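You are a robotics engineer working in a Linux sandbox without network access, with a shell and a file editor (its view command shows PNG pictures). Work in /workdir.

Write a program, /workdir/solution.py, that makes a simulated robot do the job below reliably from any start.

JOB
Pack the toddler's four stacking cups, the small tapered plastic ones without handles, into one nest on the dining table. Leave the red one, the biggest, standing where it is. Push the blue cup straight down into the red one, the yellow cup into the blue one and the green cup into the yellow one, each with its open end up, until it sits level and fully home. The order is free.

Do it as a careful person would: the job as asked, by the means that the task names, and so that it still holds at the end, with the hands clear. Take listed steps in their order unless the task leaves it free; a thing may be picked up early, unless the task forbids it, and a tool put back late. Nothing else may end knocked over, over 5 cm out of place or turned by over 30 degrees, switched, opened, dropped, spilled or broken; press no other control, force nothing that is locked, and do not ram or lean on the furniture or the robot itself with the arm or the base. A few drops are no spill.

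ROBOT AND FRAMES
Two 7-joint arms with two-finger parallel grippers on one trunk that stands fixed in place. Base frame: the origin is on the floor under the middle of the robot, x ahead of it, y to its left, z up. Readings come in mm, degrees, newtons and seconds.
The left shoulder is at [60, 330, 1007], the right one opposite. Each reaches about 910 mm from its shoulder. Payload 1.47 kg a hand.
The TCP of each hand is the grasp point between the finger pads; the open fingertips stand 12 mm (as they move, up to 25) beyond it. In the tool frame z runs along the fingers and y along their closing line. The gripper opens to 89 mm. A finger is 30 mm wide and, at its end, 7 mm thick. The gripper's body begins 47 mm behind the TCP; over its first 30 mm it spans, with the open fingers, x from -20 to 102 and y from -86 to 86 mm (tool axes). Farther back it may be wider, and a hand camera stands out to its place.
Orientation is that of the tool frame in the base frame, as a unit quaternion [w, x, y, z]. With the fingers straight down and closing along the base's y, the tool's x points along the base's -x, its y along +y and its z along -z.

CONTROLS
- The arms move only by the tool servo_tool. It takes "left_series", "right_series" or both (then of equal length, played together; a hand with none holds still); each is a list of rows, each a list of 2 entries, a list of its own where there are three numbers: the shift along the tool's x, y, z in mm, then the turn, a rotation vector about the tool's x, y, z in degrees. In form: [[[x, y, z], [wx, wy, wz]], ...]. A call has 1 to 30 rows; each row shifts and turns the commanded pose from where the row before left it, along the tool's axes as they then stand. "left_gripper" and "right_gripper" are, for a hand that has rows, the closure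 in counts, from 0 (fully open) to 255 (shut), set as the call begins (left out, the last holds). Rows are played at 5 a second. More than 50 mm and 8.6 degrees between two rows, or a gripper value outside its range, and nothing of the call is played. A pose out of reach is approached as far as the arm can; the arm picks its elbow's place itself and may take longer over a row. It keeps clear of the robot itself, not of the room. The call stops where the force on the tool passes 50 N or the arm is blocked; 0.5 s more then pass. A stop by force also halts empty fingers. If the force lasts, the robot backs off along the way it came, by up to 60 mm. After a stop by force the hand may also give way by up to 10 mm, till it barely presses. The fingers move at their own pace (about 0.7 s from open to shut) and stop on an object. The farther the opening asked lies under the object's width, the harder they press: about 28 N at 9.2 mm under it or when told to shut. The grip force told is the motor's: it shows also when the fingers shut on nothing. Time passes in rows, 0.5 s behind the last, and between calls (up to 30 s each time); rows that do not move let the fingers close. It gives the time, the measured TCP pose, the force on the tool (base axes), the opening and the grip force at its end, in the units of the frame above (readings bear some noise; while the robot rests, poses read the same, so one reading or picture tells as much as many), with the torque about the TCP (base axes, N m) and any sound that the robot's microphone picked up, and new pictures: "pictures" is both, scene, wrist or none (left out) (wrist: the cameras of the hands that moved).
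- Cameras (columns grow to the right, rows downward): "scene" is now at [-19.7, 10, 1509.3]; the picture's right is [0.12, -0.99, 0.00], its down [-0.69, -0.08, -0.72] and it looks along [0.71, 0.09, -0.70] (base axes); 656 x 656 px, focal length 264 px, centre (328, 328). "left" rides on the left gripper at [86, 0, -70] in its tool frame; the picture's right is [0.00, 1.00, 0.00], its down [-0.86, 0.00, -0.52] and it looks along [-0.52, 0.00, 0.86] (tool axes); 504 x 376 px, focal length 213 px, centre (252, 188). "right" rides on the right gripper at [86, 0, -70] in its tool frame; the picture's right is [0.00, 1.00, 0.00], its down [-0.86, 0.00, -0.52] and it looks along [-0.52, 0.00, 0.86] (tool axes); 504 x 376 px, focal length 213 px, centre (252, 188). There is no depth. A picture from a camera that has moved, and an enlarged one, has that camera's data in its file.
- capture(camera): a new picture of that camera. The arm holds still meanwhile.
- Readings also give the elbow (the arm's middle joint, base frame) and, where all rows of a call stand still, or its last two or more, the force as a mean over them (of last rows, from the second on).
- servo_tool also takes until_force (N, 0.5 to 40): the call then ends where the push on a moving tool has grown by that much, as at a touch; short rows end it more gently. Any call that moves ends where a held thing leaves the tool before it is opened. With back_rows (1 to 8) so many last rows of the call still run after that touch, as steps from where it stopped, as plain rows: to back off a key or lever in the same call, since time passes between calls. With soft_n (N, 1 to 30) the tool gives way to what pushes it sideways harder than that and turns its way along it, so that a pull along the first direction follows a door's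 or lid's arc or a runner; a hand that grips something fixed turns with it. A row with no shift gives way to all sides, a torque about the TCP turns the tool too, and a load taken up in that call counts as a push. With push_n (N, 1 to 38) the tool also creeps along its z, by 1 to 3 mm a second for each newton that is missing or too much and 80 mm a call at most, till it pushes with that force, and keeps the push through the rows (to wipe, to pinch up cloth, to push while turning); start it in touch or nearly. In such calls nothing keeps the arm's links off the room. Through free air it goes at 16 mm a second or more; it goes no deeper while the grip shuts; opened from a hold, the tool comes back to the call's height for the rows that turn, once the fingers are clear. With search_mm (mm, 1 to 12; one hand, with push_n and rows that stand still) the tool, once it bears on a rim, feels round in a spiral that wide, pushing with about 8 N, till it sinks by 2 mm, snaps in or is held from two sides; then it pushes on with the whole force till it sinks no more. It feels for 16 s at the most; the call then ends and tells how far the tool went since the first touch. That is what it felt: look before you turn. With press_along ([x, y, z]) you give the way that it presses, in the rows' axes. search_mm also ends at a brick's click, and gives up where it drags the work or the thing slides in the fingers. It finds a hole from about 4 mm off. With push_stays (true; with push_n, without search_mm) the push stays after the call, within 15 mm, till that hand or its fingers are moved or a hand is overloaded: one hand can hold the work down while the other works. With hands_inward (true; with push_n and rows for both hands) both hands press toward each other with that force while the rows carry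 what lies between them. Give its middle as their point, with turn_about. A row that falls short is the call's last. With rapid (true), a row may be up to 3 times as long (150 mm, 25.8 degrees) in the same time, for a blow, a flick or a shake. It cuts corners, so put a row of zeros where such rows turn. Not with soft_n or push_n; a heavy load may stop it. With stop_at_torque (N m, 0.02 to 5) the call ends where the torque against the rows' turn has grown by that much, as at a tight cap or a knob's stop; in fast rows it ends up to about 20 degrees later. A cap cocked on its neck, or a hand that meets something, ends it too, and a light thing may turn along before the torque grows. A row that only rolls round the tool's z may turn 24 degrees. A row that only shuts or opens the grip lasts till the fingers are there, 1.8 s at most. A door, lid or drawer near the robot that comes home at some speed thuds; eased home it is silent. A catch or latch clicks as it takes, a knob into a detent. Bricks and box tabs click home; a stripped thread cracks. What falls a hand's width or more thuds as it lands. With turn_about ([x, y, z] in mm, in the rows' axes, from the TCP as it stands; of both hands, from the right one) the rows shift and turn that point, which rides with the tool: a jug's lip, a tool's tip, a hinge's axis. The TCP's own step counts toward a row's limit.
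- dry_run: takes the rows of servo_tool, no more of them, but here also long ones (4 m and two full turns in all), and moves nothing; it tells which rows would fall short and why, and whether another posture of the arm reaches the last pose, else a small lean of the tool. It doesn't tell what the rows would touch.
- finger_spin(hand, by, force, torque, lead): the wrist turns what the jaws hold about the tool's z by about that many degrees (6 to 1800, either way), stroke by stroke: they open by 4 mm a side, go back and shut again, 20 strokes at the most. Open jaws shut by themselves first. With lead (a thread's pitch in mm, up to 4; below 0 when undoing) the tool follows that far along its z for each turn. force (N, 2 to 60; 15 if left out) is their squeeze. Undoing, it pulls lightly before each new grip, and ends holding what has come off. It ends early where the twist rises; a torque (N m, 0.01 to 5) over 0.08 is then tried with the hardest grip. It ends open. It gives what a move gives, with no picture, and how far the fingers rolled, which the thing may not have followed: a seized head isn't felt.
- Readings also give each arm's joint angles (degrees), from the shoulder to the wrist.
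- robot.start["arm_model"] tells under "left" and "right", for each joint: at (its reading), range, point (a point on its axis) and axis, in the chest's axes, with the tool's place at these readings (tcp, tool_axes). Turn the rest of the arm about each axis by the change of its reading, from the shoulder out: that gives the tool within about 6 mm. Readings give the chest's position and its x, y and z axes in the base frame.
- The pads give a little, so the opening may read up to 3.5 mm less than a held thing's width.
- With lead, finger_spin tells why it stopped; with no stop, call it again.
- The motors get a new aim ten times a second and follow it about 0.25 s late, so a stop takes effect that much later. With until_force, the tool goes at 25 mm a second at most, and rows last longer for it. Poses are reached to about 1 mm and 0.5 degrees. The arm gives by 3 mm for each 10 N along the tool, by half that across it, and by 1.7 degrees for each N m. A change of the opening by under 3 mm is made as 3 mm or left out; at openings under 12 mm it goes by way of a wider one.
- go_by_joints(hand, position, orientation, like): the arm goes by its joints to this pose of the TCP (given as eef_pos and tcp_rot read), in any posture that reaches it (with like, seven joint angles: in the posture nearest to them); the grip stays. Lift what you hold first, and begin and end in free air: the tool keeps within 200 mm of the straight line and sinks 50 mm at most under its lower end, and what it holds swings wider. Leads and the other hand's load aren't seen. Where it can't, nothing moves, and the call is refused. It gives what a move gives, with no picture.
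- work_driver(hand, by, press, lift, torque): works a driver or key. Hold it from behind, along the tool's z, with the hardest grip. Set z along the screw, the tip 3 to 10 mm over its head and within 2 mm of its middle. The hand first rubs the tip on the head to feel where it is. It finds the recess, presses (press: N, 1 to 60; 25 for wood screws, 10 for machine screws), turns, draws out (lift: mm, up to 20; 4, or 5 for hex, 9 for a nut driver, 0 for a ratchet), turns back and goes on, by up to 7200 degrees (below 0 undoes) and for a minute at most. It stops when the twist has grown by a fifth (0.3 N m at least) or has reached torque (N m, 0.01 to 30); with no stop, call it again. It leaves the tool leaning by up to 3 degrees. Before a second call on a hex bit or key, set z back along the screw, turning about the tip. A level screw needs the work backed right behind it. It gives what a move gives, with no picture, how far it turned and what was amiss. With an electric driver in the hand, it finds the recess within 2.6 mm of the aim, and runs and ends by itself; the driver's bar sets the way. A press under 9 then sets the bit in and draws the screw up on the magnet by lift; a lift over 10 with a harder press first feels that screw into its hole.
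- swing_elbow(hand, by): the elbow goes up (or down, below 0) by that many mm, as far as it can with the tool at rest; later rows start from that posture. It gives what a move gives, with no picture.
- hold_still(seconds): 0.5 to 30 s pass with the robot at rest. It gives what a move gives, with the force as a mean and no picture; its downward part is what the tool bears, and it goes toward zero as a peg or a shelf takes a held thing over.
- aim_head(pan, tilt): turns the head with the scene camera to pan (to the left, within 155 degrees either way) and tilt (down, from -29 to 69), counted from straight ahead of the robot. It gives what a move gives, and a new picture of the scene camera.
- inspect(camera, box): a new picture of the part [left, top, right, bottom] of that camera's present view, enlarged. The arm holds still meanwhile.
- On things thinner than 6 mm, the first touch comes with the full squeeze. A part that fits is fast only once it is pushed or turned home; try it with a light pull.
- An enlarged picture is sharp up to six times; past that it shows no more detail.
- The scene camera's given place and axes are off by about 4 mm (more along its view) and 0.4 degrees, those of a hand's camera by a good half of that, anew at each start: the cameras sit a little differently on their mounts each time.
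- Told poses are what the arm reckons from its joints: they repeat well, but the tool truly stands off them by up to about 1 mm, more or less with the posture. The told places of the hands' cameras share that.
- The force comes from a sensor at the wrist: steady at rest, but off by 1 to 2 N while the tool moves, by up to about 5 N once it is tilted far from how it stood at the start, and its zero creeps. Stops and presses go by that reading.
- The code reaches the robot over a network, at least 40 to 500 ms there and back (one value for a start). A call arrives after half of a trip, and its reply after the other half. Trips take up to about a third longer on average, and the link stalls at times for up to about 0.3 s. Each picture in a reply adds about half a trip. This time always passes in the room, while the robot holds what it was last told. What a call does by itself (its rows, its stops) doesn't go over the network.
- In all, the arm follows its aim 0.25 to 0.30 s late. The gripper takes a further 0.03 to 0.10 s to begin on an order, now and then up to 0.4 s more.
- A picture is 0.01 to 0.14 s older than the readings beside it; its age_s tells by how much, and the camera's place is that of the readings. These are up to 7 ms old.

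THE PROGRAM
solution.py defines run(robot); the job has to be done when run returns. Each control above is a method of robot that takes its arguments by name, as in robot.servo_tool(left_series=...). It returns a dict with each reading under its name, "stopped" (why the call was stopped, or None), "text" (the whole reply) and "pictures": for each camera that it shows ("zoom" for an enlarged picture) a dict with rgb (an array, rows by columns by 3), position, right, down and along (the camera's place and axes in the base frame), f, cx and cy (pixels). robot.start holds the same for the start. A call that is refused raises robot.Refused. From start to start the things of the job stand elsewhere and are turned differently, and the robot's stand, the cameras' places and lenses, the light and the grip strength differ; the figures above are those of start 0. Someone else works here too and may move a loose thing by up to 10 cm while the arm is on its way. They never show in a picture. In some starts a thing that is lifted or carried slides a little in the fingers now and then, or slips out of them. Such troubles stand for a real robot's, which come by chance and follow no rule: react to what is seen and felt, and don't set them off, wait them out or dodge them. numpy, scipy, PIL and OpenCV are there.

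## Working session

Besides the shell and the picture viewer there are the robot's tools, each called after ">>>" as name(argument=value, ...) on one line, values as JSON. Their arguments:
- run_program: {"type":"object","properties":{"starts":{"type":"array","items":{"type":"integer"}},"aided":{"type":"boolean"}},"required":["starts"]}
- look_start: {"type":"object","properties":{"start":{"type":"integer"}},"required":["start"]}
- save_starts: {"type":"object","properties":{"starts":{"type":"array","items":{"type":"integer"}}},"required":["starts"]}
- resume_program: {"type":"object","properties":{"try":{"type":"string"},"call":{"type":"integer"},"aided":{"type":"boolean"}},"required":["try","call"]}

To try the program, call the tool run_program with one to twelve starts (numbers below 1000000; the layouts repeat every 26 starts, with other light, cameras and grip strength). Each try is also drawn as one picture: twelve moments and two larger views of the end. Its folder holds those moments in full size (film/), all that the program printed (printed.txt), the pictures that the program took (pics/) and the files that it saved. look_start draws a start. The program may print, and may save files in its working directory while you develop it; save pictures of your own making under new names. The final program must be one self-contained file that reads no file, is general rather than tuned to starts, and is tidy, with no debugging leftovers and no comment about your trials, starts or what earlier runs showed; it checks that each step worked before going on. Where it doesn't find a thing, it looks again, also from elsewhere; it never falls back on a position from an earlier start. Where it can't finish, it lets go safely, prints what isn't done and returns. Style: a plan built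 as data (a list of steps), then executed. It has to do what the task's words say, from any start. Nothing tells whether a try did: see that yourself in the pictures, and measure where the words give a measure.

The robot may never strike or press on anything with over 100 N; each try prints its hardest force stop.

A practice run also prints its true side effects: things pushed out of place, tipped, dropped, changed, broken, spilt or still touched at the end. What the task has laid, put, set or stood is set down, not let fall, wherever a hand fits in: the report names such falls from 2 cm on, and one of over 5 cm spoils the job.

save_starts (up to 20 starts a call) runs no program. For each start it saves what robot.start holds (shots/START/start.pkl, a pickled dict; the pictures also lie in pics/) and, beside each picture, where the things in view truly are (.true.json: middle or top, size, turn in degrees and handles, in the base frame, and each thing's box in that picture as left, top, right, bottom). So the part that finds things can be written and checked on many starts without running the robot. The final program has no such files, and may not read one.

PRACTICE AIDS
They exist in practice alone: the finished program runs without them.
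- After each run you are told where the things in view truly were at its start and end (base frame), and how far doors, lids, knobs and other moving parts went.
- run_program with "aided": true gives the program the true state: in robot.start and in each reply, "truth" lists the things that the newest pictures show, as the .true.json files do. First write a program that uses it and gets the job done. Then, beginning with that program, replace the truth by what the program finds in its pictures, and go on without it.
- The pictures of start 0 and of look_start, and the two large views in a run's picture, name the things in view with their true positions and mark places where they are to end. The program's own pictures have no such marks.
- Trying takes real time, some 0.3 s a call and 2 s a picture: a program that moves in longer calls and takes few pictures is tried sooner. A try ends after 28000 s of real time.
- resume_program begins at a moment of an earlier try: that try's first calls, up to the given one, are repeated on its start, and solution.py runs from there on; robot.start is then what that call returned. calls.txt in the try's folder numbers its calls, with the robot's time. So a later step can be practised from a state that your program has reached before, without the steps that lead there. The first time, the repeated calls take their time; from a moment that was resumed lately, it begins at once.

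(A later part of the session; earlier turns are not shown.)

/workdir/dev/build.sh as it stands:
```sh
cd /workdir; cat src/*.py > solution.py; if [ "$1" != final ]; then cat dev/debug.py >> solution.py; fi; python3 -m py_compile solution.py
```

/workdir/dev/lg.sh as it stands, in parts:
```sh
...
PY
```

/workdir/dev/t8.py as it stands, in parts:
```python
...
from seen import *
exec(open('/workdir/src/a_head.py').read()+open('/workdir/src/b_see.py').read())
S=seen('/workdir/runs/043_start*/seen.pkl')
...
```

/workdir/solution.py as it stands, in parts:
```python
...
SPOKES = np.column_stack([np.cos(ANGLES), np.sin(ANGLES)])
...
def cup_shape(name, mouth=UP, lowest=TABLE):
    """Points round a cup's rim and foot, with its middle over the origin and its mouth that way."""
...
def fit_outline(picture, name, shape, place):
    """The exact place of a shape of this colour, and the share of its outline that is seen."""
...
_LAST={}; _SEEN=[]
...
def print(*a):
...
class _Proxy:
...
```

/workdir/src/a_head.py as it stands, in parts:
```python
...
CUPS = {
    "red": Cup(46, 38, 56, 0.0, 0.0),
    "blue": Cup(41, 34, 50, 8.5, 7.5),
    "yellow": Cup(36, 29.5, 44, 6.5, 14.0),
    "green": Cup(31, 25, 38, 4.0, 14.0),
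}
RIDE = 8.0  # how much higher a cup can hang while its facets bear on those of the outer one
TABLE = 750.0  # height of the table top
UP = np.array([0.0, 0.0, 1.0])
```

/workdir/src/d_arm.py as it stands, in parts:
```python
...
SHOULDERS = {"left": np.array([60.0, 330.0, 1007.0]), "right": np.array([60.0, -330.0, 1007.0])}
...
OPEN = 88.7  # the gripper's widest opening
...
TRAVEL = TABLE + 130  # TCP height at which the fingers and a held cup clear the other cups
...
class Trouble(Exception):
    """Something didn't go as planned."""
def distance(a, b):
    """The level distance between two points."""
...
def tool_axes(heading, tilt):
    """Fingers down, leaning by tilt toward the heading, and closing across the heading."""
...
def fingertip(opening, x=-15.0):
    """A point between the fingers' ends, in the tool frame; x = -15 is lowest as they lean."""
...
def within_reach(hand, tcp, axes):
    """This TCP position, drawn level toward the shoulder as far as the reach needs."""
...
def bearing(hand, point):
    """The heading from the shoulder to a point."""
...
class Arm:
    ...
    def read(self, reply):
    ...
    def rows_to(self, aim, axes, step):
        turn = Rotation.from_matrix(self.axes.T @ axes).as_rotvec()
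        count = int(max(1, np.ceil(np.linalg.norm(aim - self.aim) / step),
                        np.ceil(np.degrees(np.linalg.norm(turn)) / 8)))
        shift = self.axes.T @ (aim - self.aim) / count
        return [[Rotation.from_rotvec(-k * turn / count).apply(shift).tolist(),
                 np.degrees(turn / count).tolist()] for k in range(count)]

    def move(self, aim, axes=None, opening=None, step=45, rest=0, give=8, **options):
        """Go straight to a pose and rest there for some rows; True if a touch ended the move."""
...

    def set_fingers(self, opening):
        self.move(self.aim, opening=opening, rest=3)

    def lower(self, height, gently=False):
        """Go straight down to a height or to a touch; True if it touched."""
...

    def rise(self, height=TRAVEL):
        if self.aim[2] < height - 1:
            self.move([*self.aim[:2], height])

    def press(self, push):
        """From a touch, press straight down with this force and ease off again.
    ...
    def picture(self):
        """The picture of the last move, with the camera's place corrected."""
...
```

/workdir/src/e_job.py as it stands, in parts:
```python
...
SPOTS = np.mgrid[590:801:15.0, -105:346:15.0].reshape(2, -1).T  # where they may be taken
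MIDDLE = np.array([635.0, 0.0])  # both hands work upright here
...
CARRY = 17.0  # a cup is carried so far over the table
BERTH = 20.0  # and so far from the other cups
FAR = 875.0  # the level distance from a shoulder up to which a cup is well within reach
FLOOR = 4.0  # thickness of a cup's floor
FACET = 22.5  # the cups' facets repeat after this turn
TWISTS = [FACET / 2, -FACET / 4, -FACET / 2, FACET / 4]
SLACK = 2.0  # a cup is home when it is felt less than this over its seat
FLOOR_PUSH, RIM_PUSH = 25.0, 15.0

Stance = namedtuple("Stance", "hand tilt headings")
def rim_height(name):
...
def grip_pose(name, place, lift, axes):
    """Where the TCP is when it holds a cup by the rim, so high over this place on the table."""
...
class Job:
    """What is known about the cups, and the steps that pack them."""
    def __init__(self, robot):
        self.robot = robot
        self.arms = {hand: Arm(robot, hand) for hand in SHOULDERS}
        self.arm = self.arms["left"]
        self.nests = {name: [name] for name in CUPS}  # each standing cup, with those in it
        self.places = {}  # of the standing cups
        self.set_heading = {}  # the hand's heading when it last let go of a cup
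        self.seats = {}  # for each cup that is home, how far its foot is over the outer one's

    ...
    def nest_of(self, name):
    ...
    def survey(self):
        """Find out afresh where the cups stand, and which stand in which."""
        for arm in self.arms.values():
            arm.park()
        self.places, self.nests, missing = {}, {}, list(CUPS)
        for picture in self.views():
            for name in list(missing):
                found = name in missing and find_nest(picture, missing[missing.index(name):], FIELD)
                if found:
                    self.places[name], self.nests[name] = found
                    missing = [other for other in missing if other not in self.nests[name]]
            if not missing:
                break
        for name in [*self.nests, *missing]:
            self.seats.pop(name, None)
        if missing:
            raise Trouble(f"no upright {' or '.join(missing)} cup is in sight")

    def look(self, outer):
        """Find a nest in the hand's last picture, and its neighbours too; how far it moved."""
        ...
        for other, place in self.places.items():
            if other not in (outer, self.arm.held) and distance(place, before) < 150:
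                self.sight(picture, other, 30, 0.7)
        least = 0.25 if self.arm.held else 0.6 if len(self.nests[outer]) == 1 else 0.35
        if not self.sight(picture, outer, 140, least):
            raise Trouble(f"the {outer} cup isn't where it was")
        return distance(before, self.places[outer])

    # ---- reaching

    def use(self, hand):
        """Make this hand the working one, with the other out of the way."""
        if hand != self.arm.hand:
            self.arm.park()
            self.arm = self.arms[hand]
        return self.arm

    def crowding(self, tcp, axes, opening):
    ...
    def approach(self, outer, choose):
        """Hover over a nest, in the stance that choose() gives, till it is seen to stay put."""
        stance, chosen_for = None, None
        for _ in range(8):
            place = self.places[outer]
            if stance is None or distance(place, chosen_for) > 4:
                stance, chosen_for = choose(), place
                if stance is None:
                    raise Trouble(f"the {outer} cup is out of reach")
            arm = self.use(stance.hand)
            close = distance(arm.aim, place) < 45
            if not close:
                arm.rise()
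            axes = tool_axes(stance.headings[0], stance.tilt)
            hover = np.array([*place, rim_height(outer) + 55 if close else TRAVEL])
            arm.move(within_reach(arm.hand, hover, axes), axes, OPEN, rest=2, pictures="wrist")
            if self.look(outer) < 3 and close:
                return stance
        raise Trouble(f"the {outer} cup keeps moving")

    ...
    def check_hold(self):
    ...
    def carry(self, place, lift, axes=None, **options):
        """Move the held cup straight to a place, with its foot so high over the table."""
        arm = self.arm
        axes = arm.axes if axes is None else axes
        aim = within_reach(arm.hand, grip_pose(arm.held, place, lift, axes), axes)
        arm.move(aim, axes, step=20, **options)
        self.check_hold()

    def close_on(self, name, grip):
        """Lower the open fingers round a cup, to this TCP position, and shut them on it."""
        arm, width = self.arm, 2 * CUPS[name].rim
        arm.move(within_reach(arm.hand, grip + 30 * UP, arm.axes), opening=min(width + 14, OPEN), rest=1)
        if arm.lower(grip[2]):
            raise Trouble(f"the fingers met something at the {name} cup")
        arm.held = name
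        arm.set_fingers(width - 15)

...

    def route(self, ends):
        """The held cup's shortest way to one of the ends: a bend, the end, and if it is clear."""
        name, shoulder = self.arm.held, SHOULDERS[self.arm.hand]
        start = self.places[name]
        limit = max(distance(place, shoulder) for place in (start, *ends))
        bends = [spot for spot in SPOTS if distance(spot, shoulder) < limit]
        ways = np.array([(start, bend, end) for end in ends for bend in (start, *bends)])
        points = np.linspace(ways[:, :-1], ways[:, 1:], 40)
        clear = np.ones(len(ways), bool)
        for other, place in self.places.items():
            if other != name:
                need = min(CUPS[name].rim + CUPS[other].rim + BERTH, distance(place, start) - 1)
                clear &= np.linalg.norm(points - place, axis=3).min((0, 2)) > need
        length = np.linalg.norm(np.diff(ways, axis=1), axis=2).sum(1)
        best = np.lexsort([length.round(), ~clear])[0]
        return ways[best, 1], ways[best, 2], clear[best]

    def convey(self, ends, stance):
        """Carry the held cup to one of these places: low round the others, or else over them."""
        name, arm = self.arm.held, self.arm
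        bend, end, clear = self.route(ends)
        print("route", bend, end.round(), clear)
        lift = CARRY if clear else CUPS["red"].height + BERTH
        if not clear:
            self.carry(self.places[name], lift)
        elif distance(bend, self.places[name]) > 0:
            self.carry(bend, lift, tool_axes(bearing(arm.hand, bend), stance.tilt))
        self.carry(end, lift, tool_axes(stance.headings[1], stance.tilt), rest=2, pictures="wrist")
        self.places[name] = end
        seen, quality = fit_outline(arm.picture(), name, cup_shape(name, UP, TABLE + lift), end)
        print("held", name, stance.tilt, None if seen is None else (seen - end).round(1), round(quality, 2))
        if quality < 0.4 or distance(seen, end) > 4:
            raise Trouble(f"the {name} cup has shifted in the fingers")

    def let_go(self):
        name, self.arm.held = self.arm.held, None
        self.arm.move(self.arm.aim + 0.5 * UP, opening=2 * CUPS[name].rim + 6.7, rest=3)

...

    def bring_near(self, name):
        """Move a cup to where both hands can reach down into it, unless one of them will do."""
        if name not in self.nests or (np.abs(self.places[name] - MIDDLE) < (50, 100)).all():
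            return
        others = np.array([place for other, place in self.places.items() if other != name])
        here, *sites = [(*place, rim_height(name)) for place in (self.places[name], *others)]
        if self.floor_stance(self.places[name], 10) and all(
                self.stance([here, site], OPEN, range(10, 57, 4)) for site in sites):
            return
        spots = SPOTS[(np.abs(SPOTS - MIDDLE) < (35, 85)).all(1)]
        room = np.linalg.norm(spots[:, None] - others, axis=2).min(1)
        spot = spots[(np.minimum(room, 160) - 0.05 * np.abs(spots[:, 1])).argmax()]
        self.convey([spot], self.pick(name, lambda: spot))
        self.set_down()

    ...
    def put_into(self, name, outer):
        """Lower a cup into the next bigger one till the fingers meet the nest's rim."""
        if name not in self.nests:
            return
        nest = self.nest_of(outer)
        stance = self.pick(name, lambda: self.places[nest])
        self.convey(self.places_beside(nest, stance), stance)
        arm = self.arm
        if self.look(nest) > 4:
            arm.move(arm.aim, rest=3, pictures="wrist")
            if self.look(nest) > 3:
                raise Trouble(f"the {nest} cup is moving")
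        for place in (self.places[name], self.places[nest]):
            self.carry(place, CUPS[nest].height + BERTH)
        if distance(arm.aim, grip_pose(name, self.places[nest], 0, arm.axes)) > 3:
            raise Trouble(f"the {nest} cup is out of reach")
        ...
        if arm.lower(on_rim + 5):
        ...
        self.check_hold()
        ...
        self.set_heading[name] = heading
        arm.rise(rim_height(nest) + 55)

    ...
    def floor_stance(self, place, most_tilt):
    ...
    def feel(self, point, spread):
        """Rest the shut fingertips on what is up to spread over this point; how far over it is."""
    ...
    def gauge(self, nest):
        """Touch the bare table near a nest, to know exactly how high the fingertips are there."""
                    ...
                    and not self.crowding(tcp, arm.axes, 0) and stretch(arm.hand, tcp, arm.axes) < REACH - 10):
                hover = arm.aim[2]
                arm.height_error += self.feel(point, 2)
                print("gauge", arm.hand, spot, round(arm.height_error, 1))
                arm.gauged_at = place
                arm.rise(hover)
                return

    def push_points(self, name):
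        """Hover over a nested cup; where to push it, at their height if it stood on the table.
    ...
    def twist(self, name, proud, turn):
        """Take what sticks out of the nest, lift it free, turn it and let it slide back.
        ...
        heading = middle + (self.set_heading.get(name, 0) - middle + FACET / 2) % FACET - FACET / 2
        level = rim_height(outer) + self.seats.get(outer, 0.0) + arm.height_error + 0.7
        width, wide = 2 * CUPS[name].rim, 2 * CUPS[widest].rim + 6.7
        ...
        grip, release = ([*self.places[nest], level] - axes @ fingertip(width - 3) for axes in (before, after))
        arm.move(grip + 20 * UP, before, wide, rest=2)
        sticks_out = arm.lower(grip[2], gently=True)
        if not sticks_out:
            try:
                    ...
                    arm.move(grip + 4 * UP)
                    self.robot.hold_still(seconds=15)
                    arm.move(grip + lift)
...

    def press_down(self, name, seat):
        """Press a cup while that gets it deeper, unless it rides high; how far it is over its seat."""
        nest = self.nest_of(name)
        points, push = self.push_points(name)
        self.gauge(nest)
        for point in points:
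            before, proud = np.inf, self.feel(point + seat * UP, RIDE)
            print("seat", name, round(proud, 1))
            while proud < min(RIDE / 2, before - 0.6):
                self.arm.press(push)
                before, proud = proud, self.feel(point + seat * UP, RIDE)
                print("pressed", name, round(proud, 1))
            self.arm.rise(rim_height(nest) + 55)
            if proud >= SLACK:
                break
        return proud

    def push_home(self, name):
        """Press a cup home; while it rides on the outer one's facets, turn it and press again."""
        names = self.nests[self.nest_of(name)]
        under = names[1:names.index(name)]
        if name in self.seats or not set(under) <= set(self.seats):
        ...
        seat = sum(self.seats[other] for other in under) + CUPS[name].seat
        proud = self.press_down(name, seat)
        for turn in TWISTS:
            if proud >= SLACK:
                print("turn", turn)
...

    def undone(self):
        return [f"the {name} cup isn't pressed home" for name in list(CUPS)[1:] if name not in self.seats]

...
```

```bash
cd /workdir && mkdir -p old/src_059 && cp src/*.py old/src_059/ && python3 - <<'EOF'
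def sub(path, a, b, n=1):
    s=open(path).read()
    assert s.count(a)==n,(path,a,s.count(a))
    open(path,'w').write(s.replace(a,b))
def cut(path,a,b,new):
    s=open(path).read()
    i=s.index(a); j=s.index(b,i)
    open(path,'w').write(s[:i]+new+s[j:])
H='src/a_head.py'; J='src/e_job.py'; A='src/d_arm.py'
sub(J,'''FAR = 875.0  # the level distance from a shoulder up to which a cup is well within reach
''','')
sub(J,'''SLACK = 2.0  # a cup is home when it is felt less than this over its seat
''','''SLACK = 1.2  # a cup is home when it is felt less than this over its seat
''')
sub(J,'''        self.seats = {}  # for each''','''        self.twists = dict.fromkeys(CUPS, 0)  # how often each cup has been turned in its seat
        self.seats = {}  # for each''')
sub(J,'''        self.places, self.nests, missing = {}, {}, list(CUPS)
''','''        known, self.places, self.nests, missing = self.places, {}, {}, list(CUPS)
''')
sub(J,'''                    self.places[name], self.nests[name] = found
''','''                    place, self.nests[name] = found
                    agrees = name in known and distance(known[name], place) < 15
                    self.places[name] = known[name] if agrees else place
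''')
sub(J,'''    # ---- reaching
''','''    def check_place(self, name, lift):
        """See in the hand's last picture that a cup is at its place, so high over the table."""
        place = self.places[name]
        seen, quality = fit_outline(self.arm.picture(), name, cup_shape(name, UP, TABLE + lift), place)
        print("held", name, lift, None if seen is None else (seen - place).round(1), round(quality, 2))
        if quality < 0.35 or distance(seen, place) > 5:
            raise Trouble(f"the {name} cup has shifted")

    # ---- reaching
''')
cut(J,'''            arm = self.use(stance.hand)
            close''','''        raise Trouble(f"the {outer} cup keeps moving")''','''            arm, axes = self.use(stance.hand), tool_axes(stance.headings[0], stance.tilt)
            arm.rise()
            arm.reach([*place, TRAVEL], axes, opening=OPEN, rest=2, pictures="wrist")
            if self.look(outer) < 3:
                return stance
''')
sub(J,'''        aim = within_reach(arm.hand, grip_pose(arm.held, place, lift, axes), axes)
        arm.move(aim, axes, step=20, **options)
''','''        arm.reach(grip_pose(arm.held, place, lift, axes), axes, step=20, **options)
''')
cut(J,'    def close_on(self','    def route(self','''    def reach_down(self, name, grip, opening):
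        """Lower the fingers to a TCP position, watching the cup there; False if they meet something."""
        arm = self.arm
        arm.reach([*grip[:2], TRAVEL], opening=opening, rest=1)
        for height in (20, 0):
            if arm.reach(grip + height * UP, step=10, rest=1, until_force=3, pictures="wrist"):
                arm.rise()
                return False
            self.check_place(name, 0)
        return True

    def roomiest(self, name, spots):
        """The one of these spots that is well clear of the other cups and near the middle."""
        others = np.array([place for other, place in self.places.items() if other != name])
        room = np.linalg.norm(spots[:, None] - others, axis=2).min(1)
        return spots[(np.minimum(room, 160) - 0.1 * np.linalg.norm(spots - MIDDLE, axis=1)).argmax()]

    def stretched_to(self, name):
        """The stance that gets closest to a far cup."""
        hand = min(SHOULDERS, key=lambda hand: distance(SHOULDERS[hand], self.places[name]))
        return Stance(hand, 60, [bearing(hand, self.places[name])])

    def slide_clear(self, name):
        """Pinch the wall of a far or hemmed-in cup, and slide it toward the middle of the table."""
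        arm, place = self.arm, self.places[name]
        farthest = max(distance(place, SHOULDERS[arm.hand]) - 40, 780)
        end = self.roomiest(name, np.array([spot for spot in place + 60 * SPOKES if spot[0] >= min(
            SPOTS[0, 0], place[0]) and distance(spot, SHOULDERS[arm.hand]) < farthest]))
        sides = [place + way * (CUPS[name].rim - 2) * arm.axes[:2, 1] for way in (1, -1)]
        for side in sorted(sides, key=lambda side: distance(side, MIDDLE)):
            grip = [*side, rim_height(name) - 8] - arm.axes @ fingertip(26)
            if (distance(within_reach(arm.hand, grip, arm.axes), grip) < 20
                    and self.reach_down(name, grip, 26)):
                try:
                    arm.set_fingers(0)
                    arm.reach(arm.aim + [*(end - place), 0], step=5, until_force=8)
                finally:
                    arm.set_fingers(26)
                self.places[name] = end
                return
        raise Trouble(f"the fingers can't get at the {name} cup")

    def pick(self, name, goal):
        """Lift a cup by its rim, in a stance that also serves at the place goal() gives."""
        width = 2 * CUPS[name].rim
        opening = min(width + 14, OPEN)

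        def choose():
            sites = [(*self.places[name], rim_height(name)), (*goal(), rim_height(name) + 10)]
            return self.stance(sites, opening) or self.stretched_to(name)

        for _ in range(4):
            stance = self.approach(name, choose)
            grip = grip_pose(name, self.places[name], 0, self.arm.axes)
            if len(stance.headings) == 2 and self.reach_down(name, grip, opening):
                self.arm.held = name
                self.arm.set_fingers(width - 15)
                self.check_hold()
                self.carry(self.places[name], CARRY)
                return stance
            self.slide_clear(name)
        raise Trouble(f"the {name} cup can't be taken")

''')
cut(J,'''        seen, quality = fit_outline(arm.picture(), name, cup_shape(name, UP, TABLE + lift), end)''','''    def let_go(self''','''        self.check_place(name, lift)

''')
cut(J,'''        others = np.array([place for other, place in self.places.items() if other != name])
        here, *sites''','''        self.convey([spot]''','''        sites = {other: (*place, rim_height(name)) for other, place in self.places.items()}
        if self.floor_stance(self.places[name], 10) and all(
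                self.stance([sites[name], site], OPEN, range(10, 57, 4)) for site in sites.values()):
            return
        spot = self.roomiest(name, SPOTS[(np.abs(SPOTS - MIDDLE) < (35, 85)).all(1)])
''')
sub(J,'''        for place in (self.places[name], self.places[nest]):
            self.carry(place, CUPS[nest].height + BERTH)
        if distance''','''        for place, over in ((name, BERTH), (nest, BERTH), (nest, 8)):
            self.carry(self.places[place], CUPS[nest].height + over)
        if distance''')
sub(J,'arm.rise(rim_height(nest) + 55)','arm.rise()',3)
sub(J,'''                hover = arm.aim[2]
''','')
sub(J,'arm.rise(hover)','arm.rise()')
sub(J,'arm.height_error + 0.7','arm.height_error + 0.3')
sub(J,'''        arm.move(grip + 20 * UP, before, wide, rest=2)
        sticks_out = arm.lower(grip[2], gently=True)
''','''        arm.reach([*grip[:2], TRAVEL], before, opening=wide, rest=1)
        sticks_out = arm.reach(grip + 8 * UP, step=10, until_force=3) or arm.lower(grip[2], gently=True)
''')
cut(J,'    def press_down(self','    def undone(self','''    def press_down(self, name, seat, slack):
        """Press a cup while that gets it deeper, unless it rides high; how far it is over its seat."""
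        nest = self.nest_of(name)
        points, push = self.push_points(name)
        self.gauge(nest)
        for point in points:
            before, proud = np.inf, self.feel(point + seat * UP, RIDE)
            print("seat", name, round(proud, 1))
            while proud < min(RIDE / 2, before - 0.5):
                self.arm.press(push)
                before, proud = proud, self.feel(point + seat * UP, RIDE)
                print("pressed", name, round(proud, 1))
            self.arm.rise()
            if proud >= slack:
                break
        return proud

    def push_home(self, name):
        """Press a cup home; while it rides on the outer one's facets, turn it and press again.

        A small excess that stays the same however the cup is turned is the feeling's error.
        """
        names = self.nests[self.nest_of(name)]
        under = names[1:names.index(name)]
        if name in self.seats or not set(under) <= set(self.seats):
            return
        seat, sunk = sum(self.seats[other] for other in under) + CUPS[name].seat, False
        for turn in [*TWISTS, None]:
            slack = RIDE / 2 if sunk else SLACK + 0.15 * min(self.twists[name], 8)
            proud = self.press_down(name, seat, slack)
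            if proud < slack:
                self.seats[name] = CUPS[name].seat + proud
                return
            if turn:
                print("turn", turn)
                sunk = not self.twist(name, proud, turn)
                self.twists[name] += 1
        raise Trouble(f"the {name} cup won't go home")

''')
sub(A,'''    def set_fingers(self''','''    def reach(self, aim, axes=None, **options):
        """Like move, but only as far out as the arm gets."""
        axes = self.axes if axes is None else axes
        return self.move(within_reach(self.hand, np.array(aim, float), axes), axes, **options)

    def set_fingers(self''')
sub(A,'''    def rise(self, height=TRAVEL):
        if self.aim[2] < height - 1:
            self.move([*self.aim[:2], height])
''','''    def rise(self):
        if self.aim[2] < TRAVEL - 1:
            self.reach([*self.aim[:2], TRAVEL])
''')
EOF
sh dev/build.sh; grep -n "rise(.\+)" src/*.py
cat > dev/s10.py <<'EOF'
def tr():
    return {{92:'red',82:'blue',72:'yellow',62:'green'}.get(int(round(max(t['size'])))):t for t in _LAST['truth'] if t['name']=='stacking cup'}
def state():
    T=tr(); b,r=T['blue'],T['red']
    return f"dz{b['centre'][2]-783:.0f} th{(b['yaw']-r['yaw'])%22.5-11.25:.0f} T{b['tilt']} red{r['centre']} y{r['yaw']:.0f}"
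def run(robot):
    r=_Proxy(robot); job=Job(r)
    job.arm=max(job.arms.values(),key=lambda a:a.tcp[0])
    job.arm.rise(); job.arm.move(job.arm.aim,rest=1,pictures='wrist')
    job.nests={'red':['red','blue','yellow','green']}; job.places={n:np.array(tr()[n]['centre'][:2]) for n in job.nests}
    points,push=job.push_points('blue'); job.gauge('red')
    for push in (15,15,25,25,32):
        for p in points:
            a=job.feel(p+8.5*UP,RIDE); job.arm.press(push); b=job.feel(p+8.5*UP,RIDE); job.arm.rise()
            _print(push,f'{a:.1f} {b:.1f}',state())
EOF
cat dev/s10.py >> solution.py
```

```text
src/d_arm.py:132:    def rise(self):
```

>>> resume_program(try="059_start59", call=107, aided=true)

```text
start 59: the program crashed; ended at 340 s after 77 calls; force stops 0; side effects: none; picture: runs/060_start59/film.png
truly, at the start (base frame, mm): stacking cup middle [829.0, 70.0, 775.0], turned -118.0 degrees; stacking cup middle [839.0, -54.0, 778.0], turned -93.0 degrees; stacking cup middle [665.0, 114.0, 772.0], turned -30.0 degrees; stacking cup middle [530.0, 46.0, 769.0], turned -80.0 degrees
truly, at the end (base frame, mm): stacking cup middle [843.0, -56.0, 783.0], turned -137.0 degrees; stacking cup middle [843.0, -56.0, 778.0], turned -82.0 degrees; stacking cup middle [843.0, -56.0, 786.0], turned -37.0 degrees; stacking cup middle [843.0, -56.0, 787.0], turned -72.0 degrees; mug middle [912.0, -204.0, 798.0], turned -50.0 degrees; salt shaker middle [1050.0, 50.0, 794.0], turned -90.0 degrees; empty seltzer can middle [1050.0, -250.0, 811.0], turned -90.0 degrees; pepper mill middle [1150.0, 20.0, 840.0], turned -90.0 degrees; baby bib middle [1205.0, -172.0, 751.0], its own corners [[1056.0, -109.0, 751.0], [1114.0, -299.0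, 751.0], [1341.0, -229.0, 751.0], [1283.0, -40.0, 751.0]], 100% lying open; lunch box lid middle [1080.0, 248.0, 804.0], turned to -0.0 degrees (shut 0.0, open 130.0); lunch box middle [1080.0, 250.0, 775.0], turned 0.0 degrees
truly, parts that move: lunch box lid turns from 0 (shut) to 130 (open) degrees: -0 at the start, -0 to -0 on the way, -0 at the end
15 2.7 2.3 dz3 th5 T1 red[839.0, -54.0, 778.0] y-84
15 3.0 1.7 dz2 th4 T1 red[839.0, -56.0, 778.0] y-84
15 1.1 0.8 dz1 th2 T0 red[840.0, -56.0, 778.0] y-84
15 0.5 -0.1 dz0 th1 T0 red[839.0, -56.0, 778.0] y-83
25 -0.1 0.0 dz0 th1 T0 red[840.0, -56.0, 778.0] y-83
25 0.0 -0.1 dz0 th1 T0 red[840.0, -55.0, 778.0] y-83
25 -0.3 -0.4 dz0 th1 T0 red[841.0, -56.0, 778.0] y-83
25 -0.3 -0.9 dz0 th1 T0 red[843.0, -57.0, 778.0] y-82
Traceback (most recent call last):
  File "solution.py", line 979, in run
    a=job.feel(p+8.5*UP,RIDE); job.arm.press(push); b=job.feel(p+8.5*UP,RIDE); job.arm.rise()
                               ~~~~~~~~~~~~~^^^^^^
  File "solution.py", line 344, in press
    if not self.move(start + (10 + 1.3 * push) * way, step=1.8, give=60, until_force=push):
           ~~~~~~~~~^^^^^^^^^^^^^^^^^^^^^^^^^^^^^^^^^^^^^^^^^^^^^^^^^^^^^^^^^^^^^^^^^^^^^^
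  File "solution.py", line 301, in move
    self.read(self.robot.servo_tool(**{f"{self.hand}_series": rows}, **options))
              ~~~~~~~~~~~~~~~~~~~~~^^^^^^^^^^^^^^^^^^^^^^^^^^^^^^^^^^^^^^^^^^^^
  File "solution.py", line 941, in call
    rep=f(**a)
Refused: the rows must be a list of 1 to 30 entries
```

```bash
cd /workdir && cat > dev/ed.py <<'EOF'
def sub(path, a, b, n=1):
    s=open(path).read()
    assert s.count(a)==n,(path,a,s.count(a))
    open(path,'w').write(s.replace(a,b))
def cut(path,a,b,new):
    s=open(path).read()
    i=s.index(a); j=s.index(b,i)
    open(path,'w').write(s[:i]+new+s[j:])
H='src/a_head.py'; B='src/b_see.py'; J='src/e_job.py'; A='src/d_arm.py'
EOF
python3 - <<'EOF'
import sys; sys.path.insert(0,'dev')
from ed import *
cut(J,'    def press_down(self','    def push_home(self','''    def press_down(self, name, seat):
        """Press a cup while that gets it deeper, unless it rides high; how far it is over its seat."""
        points, push = self.push_points(name)
        self.gauge(self.nest_of(name))
        before, proud = np.inf, RIDE
        while SLACK / 2 < proud < before - 0.3:
            felt = []
            for point in points:
                height = self.feel(point + seat * UP, RIDE)
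                print("seat", name, round(height, 1))
                if height > RIDE / 2:
                    self.arm.rise()
                    return height
                self.arm.press(push)
                felt.append(self.feel(point + seat * UP, RIDE))
                print("pressed", name, round(felt[-1], 1))
                self.arm.rise()
            before, proud = proud, max(felt)
        return proud

''')
sub(J,'''            slack = RIDE / 2 if sunk else SLACK + 0.15 * min(self.twists[name], 8)
            proud = self.press_down(name, seat, slack)
            if proud < slack:
''','''            proud = self.press_down(name, seat)
            if proud < (RIDE / 2 if sunk else SLACK + 0.15 * min(self.twists[name], 8)):
''')
sub(J,'hold_still(seconds=15)','hold_still(seconds=min(12 + 4 * self.twists[name], 30))')
sub(A,'''        count = int(max(1, np.ceil(np.linalg.norm(aim - self.aim) / step),
                        np.ceil(np.degrees(np.linalg.norm(turn)) / 8)))
''','''        need = max(np.linalg.norm(aim - self.aim) / step, np.degrees(np.linalg.norm(turn)) / 8)
        count = int(np.clip(np.ceil(need), 1, 27))
''')
EOF
sh dev/build.sh
```

```text
(no output)
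```

>>> resume_program(try="059_start62", call=8, aided=true)

```text
start 62: the program ran to its end; ended at 367 s after 198 calls; force stops 0; side effects: none; picture: runs/061_start62/film.png
truly, at the start (base frame, mm): stacking cup middle [859.0, -69.0, 775.0], turned 89.0 degrees; stacking cup middle [601.0, 9.0, 778.0], turned 41.0 degrees; stacking cup middle [880.0, 218.0, 772.0], turned 128.0 degrees; stacking cup middle [770.0, 201.0, 769.0], turned 8.0 degrees
truly, at the end (base frame, mm): stacking cup middle [601.0, 10.0, 783.0], turned 76.0 degrees; stacking cup middle [601.0, 10.0, 778.0], turned 41.0 degrees; stacking cup middle [601.0, 10.0, 786.0], turned 111.0 degrees; stacking cup middle [601.0, 10.0, 788.0], turned 11.0 degrees
truly, parts that move: lunch box lid turns from 0 (shut) to 130 (open) degrees: -0 at the start, -0 to -0 on the way, -0 at the end
Trouble: the left arm didn't arrive: stopped in row 1 (left hand): the held thing left the tool; the commanded pose is now the measured one.
The four cups are nested and pressed home.
END
```

```bash
cd /workdir && python3 dev/sum.py 061; sh dev/lg.sh 061_start62 1 34 | cut -c1-250; ls runs/061_start62/pics | head -30
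```

```text
061_start62 198 held b0 [-0.6  0.3] 0.79 held b0 [-0.5  0.1] 0.81 held b0 [0.1 0.1] 1.0 held b0 [0.1 0. ] 1.0 held b76.0 [0.  0.9] 0.79 held y0 [-0.3 -0.3] 1.0 held y0 [-0.3 -0.4] 0.98 held y17.0 [1.2 2.6] 0.92 Gleft [ 590. -105.] 1.0 y0.0 Py-0.1 held g0 [0.1 0. ] 0.96 held g0 [-0.2 -0.2] 0.83 held g76.0 [ 1.3 -0.7] 0.62 g6.1 t11.25 g0.6 Pg0.5 held b0 [-0.1  0.1] 1.0 held b0 [-0.1 -0.1] 1.0 <105 STOP> [105 Trouble: the left arm didn't arrive: stopped in row 1 (left hand): the] y0.2 Py-0.2 y0.1 Py0.2 g-0.1 Pg-0.0 held b0 [0.1 0.1] 1.0 held b0 [-0.2 -0.1] 1.0 held b76.0 [0.4 0.5] 0.88 match [8.1, 6.1, 6.0, 5.6, 6.1, 6.1] 1.8 Gleft [665. -30.] 0.7 b0.1 Pb-0.1 b0.0 Pb0.1 | maxtilt {'b': 3.0, 'y': 1.0, 'g': 1.0} | b[601,10,783]y76 r[601,10,778]y41 y[601,10,786]y111 g[601,10,788]y11
1 go_by survey.park l t16.9 [330.1,450.1,1079.7] F[-0.1,-0.4,-0.2] w88.8 g0.0 J[-29.5,-52.0,-1.2,144.9,9.5,69.8,-32.3]  | b[930,-102,775]y87 r[601,9,778]y41 y[880,218,772]y128 g[770,201,769]y8
2 survey.park r t19.3 [625.4,-277.3,980.5] F[-0.3,-0.2,-0.7] w88.8 g0.1
3 go_by survey.park r t22.1 [329.6,-450.2,1080.2] F[0.2,-0.1,-0.1] w88.8 g0.1 J[-29.8,-51.8,-1.1,144.6,9.7,70.1,-32.6]
4 aim_h survey.views
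5 inspe survey.views  see [red] [597.2   7.3] 1.0  see [blue] [ 920.2 -103.5] 1.0  see [yellow] [873.  212.6] 1.0  see [green] [764.5 196.5] 1.0
6 bring_near.pick.approach.reach r t28.4 [920.2,-103.3,880.5] F[-0.2,-0.2,-0.5] w88.8 g0.1  see [blue] [ 929.  -102.4] 1.0
7 bring_near.pick.approach.reach r t29.8 [921.3,-104.6,880.0] F[-0.2,-0.1,-0.5] w88.8 g0.1  see [blue] [ 929.2 -102.5] 1.0
8 pick.slide_clear.reach_down.reach r t31.4 [906.0,-68.8,880.3] F[-0.6,-0.1,-0.4] w26.0 g0.1
9 pick.slide_clear.reach_down.reach r t33.9 [905.4,-68.5,837.4] F[-0.4,0.1,-0.2] w26.0 g0.1  held blue 0 [-0.6  0.3] 0.79
10 pick.slide_clear.reach_down.reach r t35.6 [901.7,-69.5,817.7] F[-0.4,-0.1,-0.2] w26.0 g0.1  held blue 0 [-0.5  0.1] 0.81
11 bring_near.pick.slide_clear.set_fingers r t37.4 [901.7,-69.5,818.5] F[-0.1,0.6,2.2] w3.1 g24.8  | b[926,-100,775]y82T1
12 bring_near.pick.slide_clear.reach r t40.4 [845.8,-47.6,818.2] F[0.2,-0.6,1.6] w3.1 g24.6  | b[870,-79,775]y83
13 bring_near.pick.slide_clear.set_fingers r t42.1 [845.5,-47.4,818.1] F[-0.4,0.0,-0.6] w26.0 g0.0  | b[870,-78,775]y83
14 pick.approach.rise.reach r t43.3 [845.7,-47.5,879.3] F[-0.5,0.3,-0.2] w26.0 g0.1
15 bring_near.pick.approach.reach r t44.9 [874.1,-80.2,880.4] F[-0.3,-0.2,-0.5] w88.4 g0.0  see [blue] [869.2 -78.8] 1.0
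16 bring_near.pick.approach.reach r t46.2 [869.2,-79.3,880.3] F[-0.2,-0.2,-0.4] w88.4 g0.1  see [blue] [869.2 -78.7] 1.0
17 bring_near.pick.reach_down.reach r t47.4 [869.9,-78.5,880.6] F[-0.3,-0.1,-0.5] w88.4 g0.1
18 bring_near.pick.reach_down.reach r t50.0 [870.9,-78.6,834.6] F[0.1,0.1,-0.6] w88.4 g0.1  held blue 0 [0.1 0.1] 1.0
19 bring_near.pick.reach_down.reach r t51.7 [869.9,-78.4,814.5] F[-0.1,0.0,-0.6] w88.4 g0.0  held blue 0 [0.1 0. ] 1.0
20 bring_near.pick.set_fingers r t53.5 [870.0,-78.5,815.0] F[-0.2,-0.1,-0.4] w76.0 g27.3
21 bring_near.pick.carry.reach r t54.5 [870.6,-78.7,831.1] F[0.0,-0.2,-0.7] w76.0 g25.7  | b[871,-79,791]y83  route [869.22482679 -78.68942462] [665. -75.] False
22 bring_near.convey.carry.reach r t55.6 [869.8,-79.0,889.6] F[-0.1,-0.3,-0.7] w76.0 g27.2  | b[870,-79,849]y83
23 bring_near.convey.carry.reach r t58.8 [666.4,-75.3,890.6] F[-0.2,-0.2,-0.6] w75.6 g27.0  | b[666,-74,852]y65T3  held blue 76.0 [0.  0.9] 0.79
24 bring_near.set_down.lower r t62.2 [666.5,-75.4,822.6] F[-0.4,-0.2,-1.0] w75.6 g26.3  | b[666,-74,784]y65T3
25 bring_near.set_down.lower r t64.0 [666.6,-75.3,815.2] F[-0.4,-0.2,0.1] w75.6 g26.5 TOUCH  | b[666,-74,776]y65T3
26 bring_near.set_down.let_go r t65.5 [666.6,-75.2,815.2] F[-0.3,-0.2,-0.3] w88.8 g0.0  | b[666,-74,775]y65
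27 bring_near.set_down.rise.reach r t66.5 [666.1,-75.4,879.9] F[-0.1,0.2,-0.5] w88.8 g0.0
28 pick.approach.use.park r t69.4 [497.7,-262.5,980.3] F[-0.4,-0.3,-0.6] w88.8 g0.0
29 go_by pick.approach.use.park r t74.2 [330.1,-450.5,1080.7] F[-0.1,-0.6,-0.7] w88.8 g0.1 J[-29.8,-51.5,-1.2,144.3,9.7,70.3,-32.7]
30 put_into.pick.approach.reach l t78.0 [874.0,214.0,880.8] F[0.2,-0.8,0.2] w88.8 g0.1  see [green] [771.  201.6] 0.56  see [yellow] [879.7 217.9] 1.0
31 put_into.pick.approach.reach l t79.4 [880.2,219.1,881.3] F[0.2,-0.8,-0.1] w88.8 g0.1  see [green] [770.6 202.2] 0.44  see [yellow] [879.7 218.1] 1.0
32 put_into.pick.reach_down.reach l t80.6 [881.2,219.1,880.9] F[0.1,-0.9,-0.1] w86.1 g0.1
33 put_into.pick.reach_down.reach l t83.6 [881.4,219.4,824.2] F[0.0,-0.9,-0.2] w86.1 g0.1  held yellow 0 [-0.3 -0.3] 1.0
34 put_into.pick.reach_down.reach l t85.2 [881.5,219.8,804.6] F[0.2,-1.0,0.0] w86.1 g0.1  held yellow 0 [-0.3 -0.4] 0.98
011_right.json
011_right.png
016_scene.json
016_scene.png
017_zoom.json
017_zoom.png
018_right.json
018_right.png
020_right.json
020_right.png
022_right.json
022_right.png
024_right.json
024_right.png
030_right.json
030_right.png
031_right.json
031_right.png
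034_right.json
034_right.png
035_right.json
035_right.png
040_right.json
040_right.png
050_left.json
050_left.png
052_left.json
052_left.png
054_left.json
054_left.png
```

```bash
cd /workdir && grep -h "^route" runs/049*/log.txt runs/058*/log.txt runs/059*/log.txt | awk '{print $NF}' | sort | uniq -c; grep "^route.*False" runs/049*/log.txt runs/058*/log.txt runs/059*/log.txt; grep -h -B3 "left the tool" runs/04[3-9]*/log.txt runs/05*/log.txt runs/06*/log.txt | grep STOP | awk '{print $3}' | sort | uniq -c
```

```text
      3 False
     67 True
runs/049_start31/log.txt:route [589.30924432 356.260448  ] [629.  68.] False
runs/058_start53/log.txt:route [635.13026346 255.34578554] [701.  52.] False
runs/059_start57/log.txt:route [589.6793825  356.15283053] [619.  80.] False
      1 bring_near.convey.carry
      1 carry
      3 l
      7 push_home.twist
      3 push_home.twist.set_fingers
      1 put_into.carry
      6 put_into.convey.carry
      3 put_into.pick.carry
      1 put_into.pick.carry.reach
      3 put_into.pick.rise
      2 rise
```

```bash
cd /workdir && python3 - <<'EOF'
import sys; sys.path.insert(0,'dev')
from ed import *
cut(J,'    def roomiest(self','    def stretched_to(self','''    def by_room(self, name, spots):
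        """These spots, with those first that are well clear of the other cups and near the middle."""
        others = np.array([place for other, place in self.places.items() if other != name])
        room = np.linalg.norm(spots[:, None] - others, axis=2).min(1)
        return spots[np.argsort(0.15 * np.linalg.norm(spots - MIDDLE, axis=1) - np.minimum(room, 150))]

''')
cut(J,'''        end = self.roomiest(name''','''        sides = [place''','''        ends = [spot for spot in place + 60 * SPOKES
                if spot[0] >= min(SPOTS[0, 0], place[0]) and distance(spot, SHOULDERS[arm.hand]) < farthest]
        end = self.by_room(name, np.array(ends))[0]
''')
cut(J,'    def bring_near(self','        self.convey([spot]','''    def serves(self, name, place):
        """Whether a hand can reach down into a cup at this place, and carry between it and the others."""
        here = (*place, rim_height(name))
        return self.floor_stance(place, 10) and all(
            self.stance([here, (*there, rim_height(name))], OPEN, range(10, 63, 4))
            for other, there in self.places.items() if other != name)

    def bring_near(self, name):
        """Move a cup to where it can be filled and pressed, unless it stands at such a place."""
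        if name not in self.nests or self.serves(name, self.places[name]):
            return
        spots = self.by_room(name, SPOTS)[:30]
        spot = next((spot for spot in spots if self.serves(name, spot)), spots[0])
        if distance(spot, self.places[name]) < 30:
            return
''')
EOF
sh dev/build.sh; sed -n '/def stance/,/def approach/p' src/e_job.py | head -5
```

```text
    def stance(self, sites, opening, tilts=range(10, 67, 2), swing=0):
        """The best hand and tilt, and a heading for each site (a TCP position); None if none."""
        choices = []
        for hand in SHOULDERS:
            for tilt in tilts:
```

>>> run_program(starts=[78,79,80,81,82,83,84,85,86,87,88,89], aided=true)

```text
start 78: the program ran to its end; ended at 343 s after 166 calls; force stops 0; side effects: none; picture: runs/062_start78/film.png
truly, at the start (base frame, mm): stacking cup middle [603.0, -15.0, 775.0], turned -28.0 degrees; stacking cup middle [784.0, -85.0, 778.0], turned -2.0 degrees; stacking cup middle [886.0, 173.0, 772.0], turned 150.0 degrees; stacking cup middle [734.0, 30.0, 769.0], turned -2.0 degrees
truly, at the end (base frame, mm): stacking cup middle [780.0, -83.0, 783.0], turned -39.0 degrees; stacking cup middle [780.0, -83.0, 778.0], turned -4.0 degrees; stacking cup middle [780.0, -83.0, 786.0], turned 105.0 degrees; stacking cup middle [780.0, -83.0, 788.0], turned -19.0 degrees
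truly, parts that move: lunch box lid turns from 0 (shut) to 130 (open) degrees: -0 at the start, -0 to -0 on the way, -0 at the end
The four cups are nested and pressed home.
END

start 79: the program ran to its end; ended at 202 s after 116 calls; force stops 0; side effects: none; picture: runs/062_start79/film.png
truly, at the start (base frame, mm): stacking cup middle [703.0, -46.0, 775.0], turned 7.0 degrees; stacking cup middle [783.0, 71.0, 778.0], turned -10.0 degrees; stacking cup middle [635.0, 255.0, 772.0], turned -102.0 degrees; stacking cup middle [601.0, -36.0, 769.0], turned 112.0 degrees
truly, at the end (base frame, mm): stacking cup middle [783.0, 70.0, 783.0], turned 25.0 degrees; stacking cup middle [783.0, 70.0, 778.0], turned -10.0 degrees; stacking cup middle [783.0, 70.0, 786.0], turned -120.0 degrees; stacking cup middle [783.0, 70.0, 788.0], turned 140.0 degrees
truly, parts that move: lunch box lid turns from 0 (shut) to 130 (open) degrees: -0 at the start, -0 to -0 on the way, -0 at the end
The four cups are nested and pressed home.
END

start 80: the program ran to its end; ended at 268 s after 131 calls; force stops 0; side effects: none; picture: runs/062_start80/film.png
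truly, at the start (base frame, mm): stacking cup middle [652.0, -106.0, 775.0], turned 171.0 degrees; stacking cup middle [820.0, -30.0, 778.0], turned -87.0 degrees; stacking cup middle [874.0, 214.0, 772.0], turned 144.0 degrees; stacking cup middle [620.0, 100.0, 769.0], turned 158.0 degrees
truly, at the end (base frame, mm): stacking cup middle [819.0, -34.0, 783.0], turned -176.0 degrees; stacking cup middle [819.0, -34.0, 778.0], turned -76.0 degrees; stacking cup middle [819.0, -34.0, 786.0], turned 129.0 degrees; stacking cup middle [819.0, -34.0, 787.0], turned 164.0 degrees
truly, parts that move: lunch box lid turns from 0 (shut) to 130 (open) degrees: -0 at the start, -0 to -0 on the way, -0 at the end
The four cups are nested and pressed home.
END

start 81: the program ran to its end; ended at 253 s after 136 calls; force stops 0; side effects: none; picture: runs/062_start81/film.png
truly, at the start (base frame, mm): stacking cup middle [894.0, 67.0, 775.0], turned 37.0 degrees; stacking cup middle [613.0, 217.0, 778.0], turned -14.0 degrees; stacking cup middle [924.0, 193.0, 772.0], turned -75.0 degrees; stacking cup middle [755.0, 167.0, 769.0], turned 157.0 degrees
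truly, at the end (base frame, mm): stacking cup middle [615.0, 215.0, 783.0], turned 43.0 degrees; stacking cup middle [615.0, 215.0, 778.0], turned -12.0 degrees; stacking cup middle [615.0, 215.0, 786.0], turned -82.0 degrees; stacking cup middle [615.0, 215.0, 787.0], turned 153.0 degrees
truly, parts that move: lunch box lid turns from 0 (shut) to 130 (open) degrees: -0 at the start, -0 to -0 on the way, -0 at the end
The four cups are nested and pressed home.
END

start 82: the program ran to its end; ended at 391 s after 179 calls; force stops 0; side effects: none; picture: runs/062_start82/film.png
truly, at the start (base frame, mm): stacking cup middle [597.0, 41.0, 775.0], turned 14.0 degrees; stacking cup middle [841.0, -2.0, 778.0], turned -111.0 degrees; stacking cup middle [648.0, 195.0, 772.0], turned 76.0 degrees; stacking cup middle [543.0, 187.0, 769.0], turned -78.0 degrees
truly, at the end (base frame, mm): stacking cup middle [840.0, -2.0, 783.0], turned 15.0 degrees; stacking cup middle [840.0, -2.0, 778.0], turned -110.0 degrees; stacking cup middle [840.0, -2.0, 786.0], turned 70.0 degrees; stacking cup middle [840.0, -2.0, 787.0], turned -100.0 degrees
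truly, parts that move: lunch box lid turns from 0 (shut) to 130 (open) degrees: -0 at the start, -0 to -0 on the way, -0 at the end
The four cups are nested and pressed home.
END

start 83: the program ran to its end; ended at 281 s after 142 calls; force stops 0; side effects: none; picture: runs/062_start83/film.png
truly, at the start (base frame, mm): stacking cup middle [640.0, -27.0, 775.0], turned -142.0 degrees; stacking cup middle [805.0, 95.0, 778.0], turned 140.0 degrees; stacking cup middle [590.0, 356.0, 772.0], turned -114.0 degrees; stacking cup middle [652.0, 202.0, 769.0], turned 103.0 degrees
truly, at the end (base frame, mm): stacking cup middle [807.0, 96.0, 783.0], turned -120.0 degrees; stacking cup middle [807.0, 96.0, 778.0], turned 140.0 degrees; stacking cup middle [807.0, 96.0, 786.0], turned -130.0 degrees; stacking cup middle [807.0, 96.0, 787.0], turned 105.0 degrees
truly, parts that move: lunch box lid turns from 0 (shut) to 130 (open) degrees: -0 at the start, -0 to -0 on the way, -0 at the end
The four cups are nested and pressed home.
END

start 84: the program ran to its end; ended at 274 s after 146 calls; force stops 0; side effects: none; picture: runs/062_start84/film.png
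truly, at the start (base frame, mm): stacking cup middle [586.0, -60.0, 775.0], turned 18.0 degrees; stacking cup middle [812.0, 10.0, 778.0], turned -79.0 degrees; stacking cup middle [730.0, 144.0, 772.0], turned 111.0 degrees; stacking cup middle [744.0, -121.0, 769.0], turned -137.0 degrees
truly, at the end (base frame, mm): stacking cup middle [810.0, 10.0, 783.0], turned 22.0 degrees; stacking cup middle [810.0, 10.0, 778.0], turned -78.0 degrees; stacking cup middle [810.0, 10.0, 786.0], turned 102.0 degrees; stacking cup middle [810.0, 10.0, 787.0], turned -133.0 degrees
truly, parts that move: lunch box lid turns from 0 (shut) to 130 (open) degrees: -0 at the start, -0 to -0 on the way, -0 at the end
The four cups are nested and pressed home.
END

start 85: the program ran to its end; ended at 229 s after 129 calls; force stops 0; side effects: none; picture: runs/062_start85/film.png
truly, at the start (base frame, mm): stacking cup middle [829.0, 70.0, 775.0], turned -118.0 degrees; stacking cup middle [839.0, -54.0, 778.0], turned -93.0 degrees; stacking cup middle [665.0, 114.0, 772.0], turned -30.0 degrees; stacking cup middle [530.0, 46.0, 769.0], turned -80.0 degrees
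truly, at the end (base frame, mm): stacking cup middle [839.0, -54.0, 783.0], turned -148.0 degrees; stacking cup middle [839.0, -54.0, 778.0], turned -93.0 degrees; stacking cup middle [839.0, -54.0, 786.0], turned -68.0 degrees; stacking cup middle [839.0, -54.0, 787.0], turned -103.0 degrees
truly, parts that move: lunch box lid turns from 0 (shut) to 130 (open) degrees: -0 at the start, -0 to -0 on the way, -0 at the end
The four cups are nested and pressed home.
END

start 86: the program ran to its end; ended at 385 s after 216 calls; force stops 0; side effects: none; picture: runs/062_start86/film.png
truly, at the start (base frame, mm): stacking cup middle [756.0, -91.0, 775.0], turned -28.0 degrees; stacking cup middle [738.0, 174.0, 778.0], turned 164.0 degrees; stacking cup middle [883.0, 225.0, 772.0], turned -132.0 degrees; stacking cup middle [584.0, -131.0, 769.0], turned -78.0 degrees
truly, at the end (base frame, mm): stacking cup middle [739.0, 173.0, 783.0], turned -4.0 degrees; stacking cup middle [739.0, 173.0, 778.0], turned 166.0 degrees; stacking cup middle [739.0, 173.0, 786.0], turned -129.0 degrees; stacking cup middle [739.0, 173.0, 787.0], turned -49.0 degrees
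truly, parts that move: lunch box lid turns from 0 (shut) to 130 (open) degrees: -0 at the start, -0 to -0 on the way, -0 at the end
Trouble: the left arm didn't arrive: stopped in row 1 (left hand): the held thing left the tool; the commanded pose is now the measured one.
Trouble: the left arm didn't arrive: stopped in row 3 (left hand): the held thing left the tool; the commanded pose is now the measured one.
The four cups are nested and pressed home.
END

start 87: the program ran to its end; ended at 320 s after 168 calls; force stops 0; side effects: none; picture: runs/062_start87/film.png
truly, at the start (base frame, mm): stacking cup middle [762.0, -39.0, 775.0], turned -19.0 degrees; stacking cup middle [616.0, 155.0, 778.0], turned -82.0 degrees; stacking cup middle [762.0, 226.0, 772.0], turned -127.0 degrees; stacking cup middle [552.0, -22.0, 769.0], turned -94.0 degrees
truly, at the end (base frame, mm): stacking cup middle [617.0, 157.0, 783.0], turned 16.0 degrees; stacking cup middle [617.0, 157.0, 778.0], turned -84.0 degrees; stacking cup middle [617.0, 157.0, 786.0], turned -109.0 degrees; stacking cup middle [617.0, 157.0, 788.0], turned -54.0 degrees
truly, parts that move: lunch box lid turns from 0 (shut) to 130 (open) degrees: -0 at the start, -0 to -0 on the way, -0 at the end
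The four cups are nested and pressed home.
END

start 88: the program ran to its end; ended at 315 s after 146 calls; force stops 0; side effects: none; picture: runs/062_start88/film.png
truly, at the start (base frame, mm): stacking cup middle [859.0, -69.0, 775.0], turned 89.0 degrees; stacking cup middle [601.0, 9.0, 778.0], turned 41.0 degrees; stacking cup middle [880.0, 218.0, 772.0], turned 128.0 degrees; stacking cup middle [770.0, 201.0, 769.0], turned 8.0 degrees
truly, at the end (base frame, mm): stacking cup middle [603.0, 8.0, 783.0], turned 97.0 degrees; stacking cup middle [603.0, 8.0, 778.0], turned 43.0 degrees; stacking cup middle [603.0, 8.0, 786.0], turned 107.0 degrees; stacking cup middle [603.0, 8.0, 788.0], turned 7.0 degrees
truly, parts that move: lunch box lid turns from 0 (shut) to 130 (open) degrees: -0 at the start, -0 to -0 on the way, -0 at the end
The four cups are nested and pressed home.
END

start 89: the program ran to its end; ended at 290 s after 159 calls; force stops 0; side effects: none; picture: runs/062_start89/film.png
truly, at the start (base frame, mm): stacking cup middle [598.0, 137.0, 775.0], turned 10.0 degrees; stacking cup middle [855.0, 6.0, 778.0], turned 135.0 degrees; stacking cup middle [725.0, 132.0, 772.0], turned -49.0 degrees; stacking cup middle [829.0, 150.0, 769.0], turned 72.0 degrees
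truly, at the end (base frame, mm): stacking cup middle [855.0, 4.0, 784.0], turned 12.0 degrees; stacking cup middle [855.0, 4.0, 778.0], turned 137.0 degrees; stacking cup middle [855.0, 4.0, 787.0], turned -43.0 degrees; stacking cup middle [855.0, 4.0, 788.0], turned 57.0 degrees
truly, parts that move: lunch box lid turns from 0 (shut) to 130 (open) degrees: -0 at the start, -0 to -0 on the way, -0 at the end
Trouble: the left arm didn't arrive: it fell short.
The four cups are nested and pressed home.
END
```

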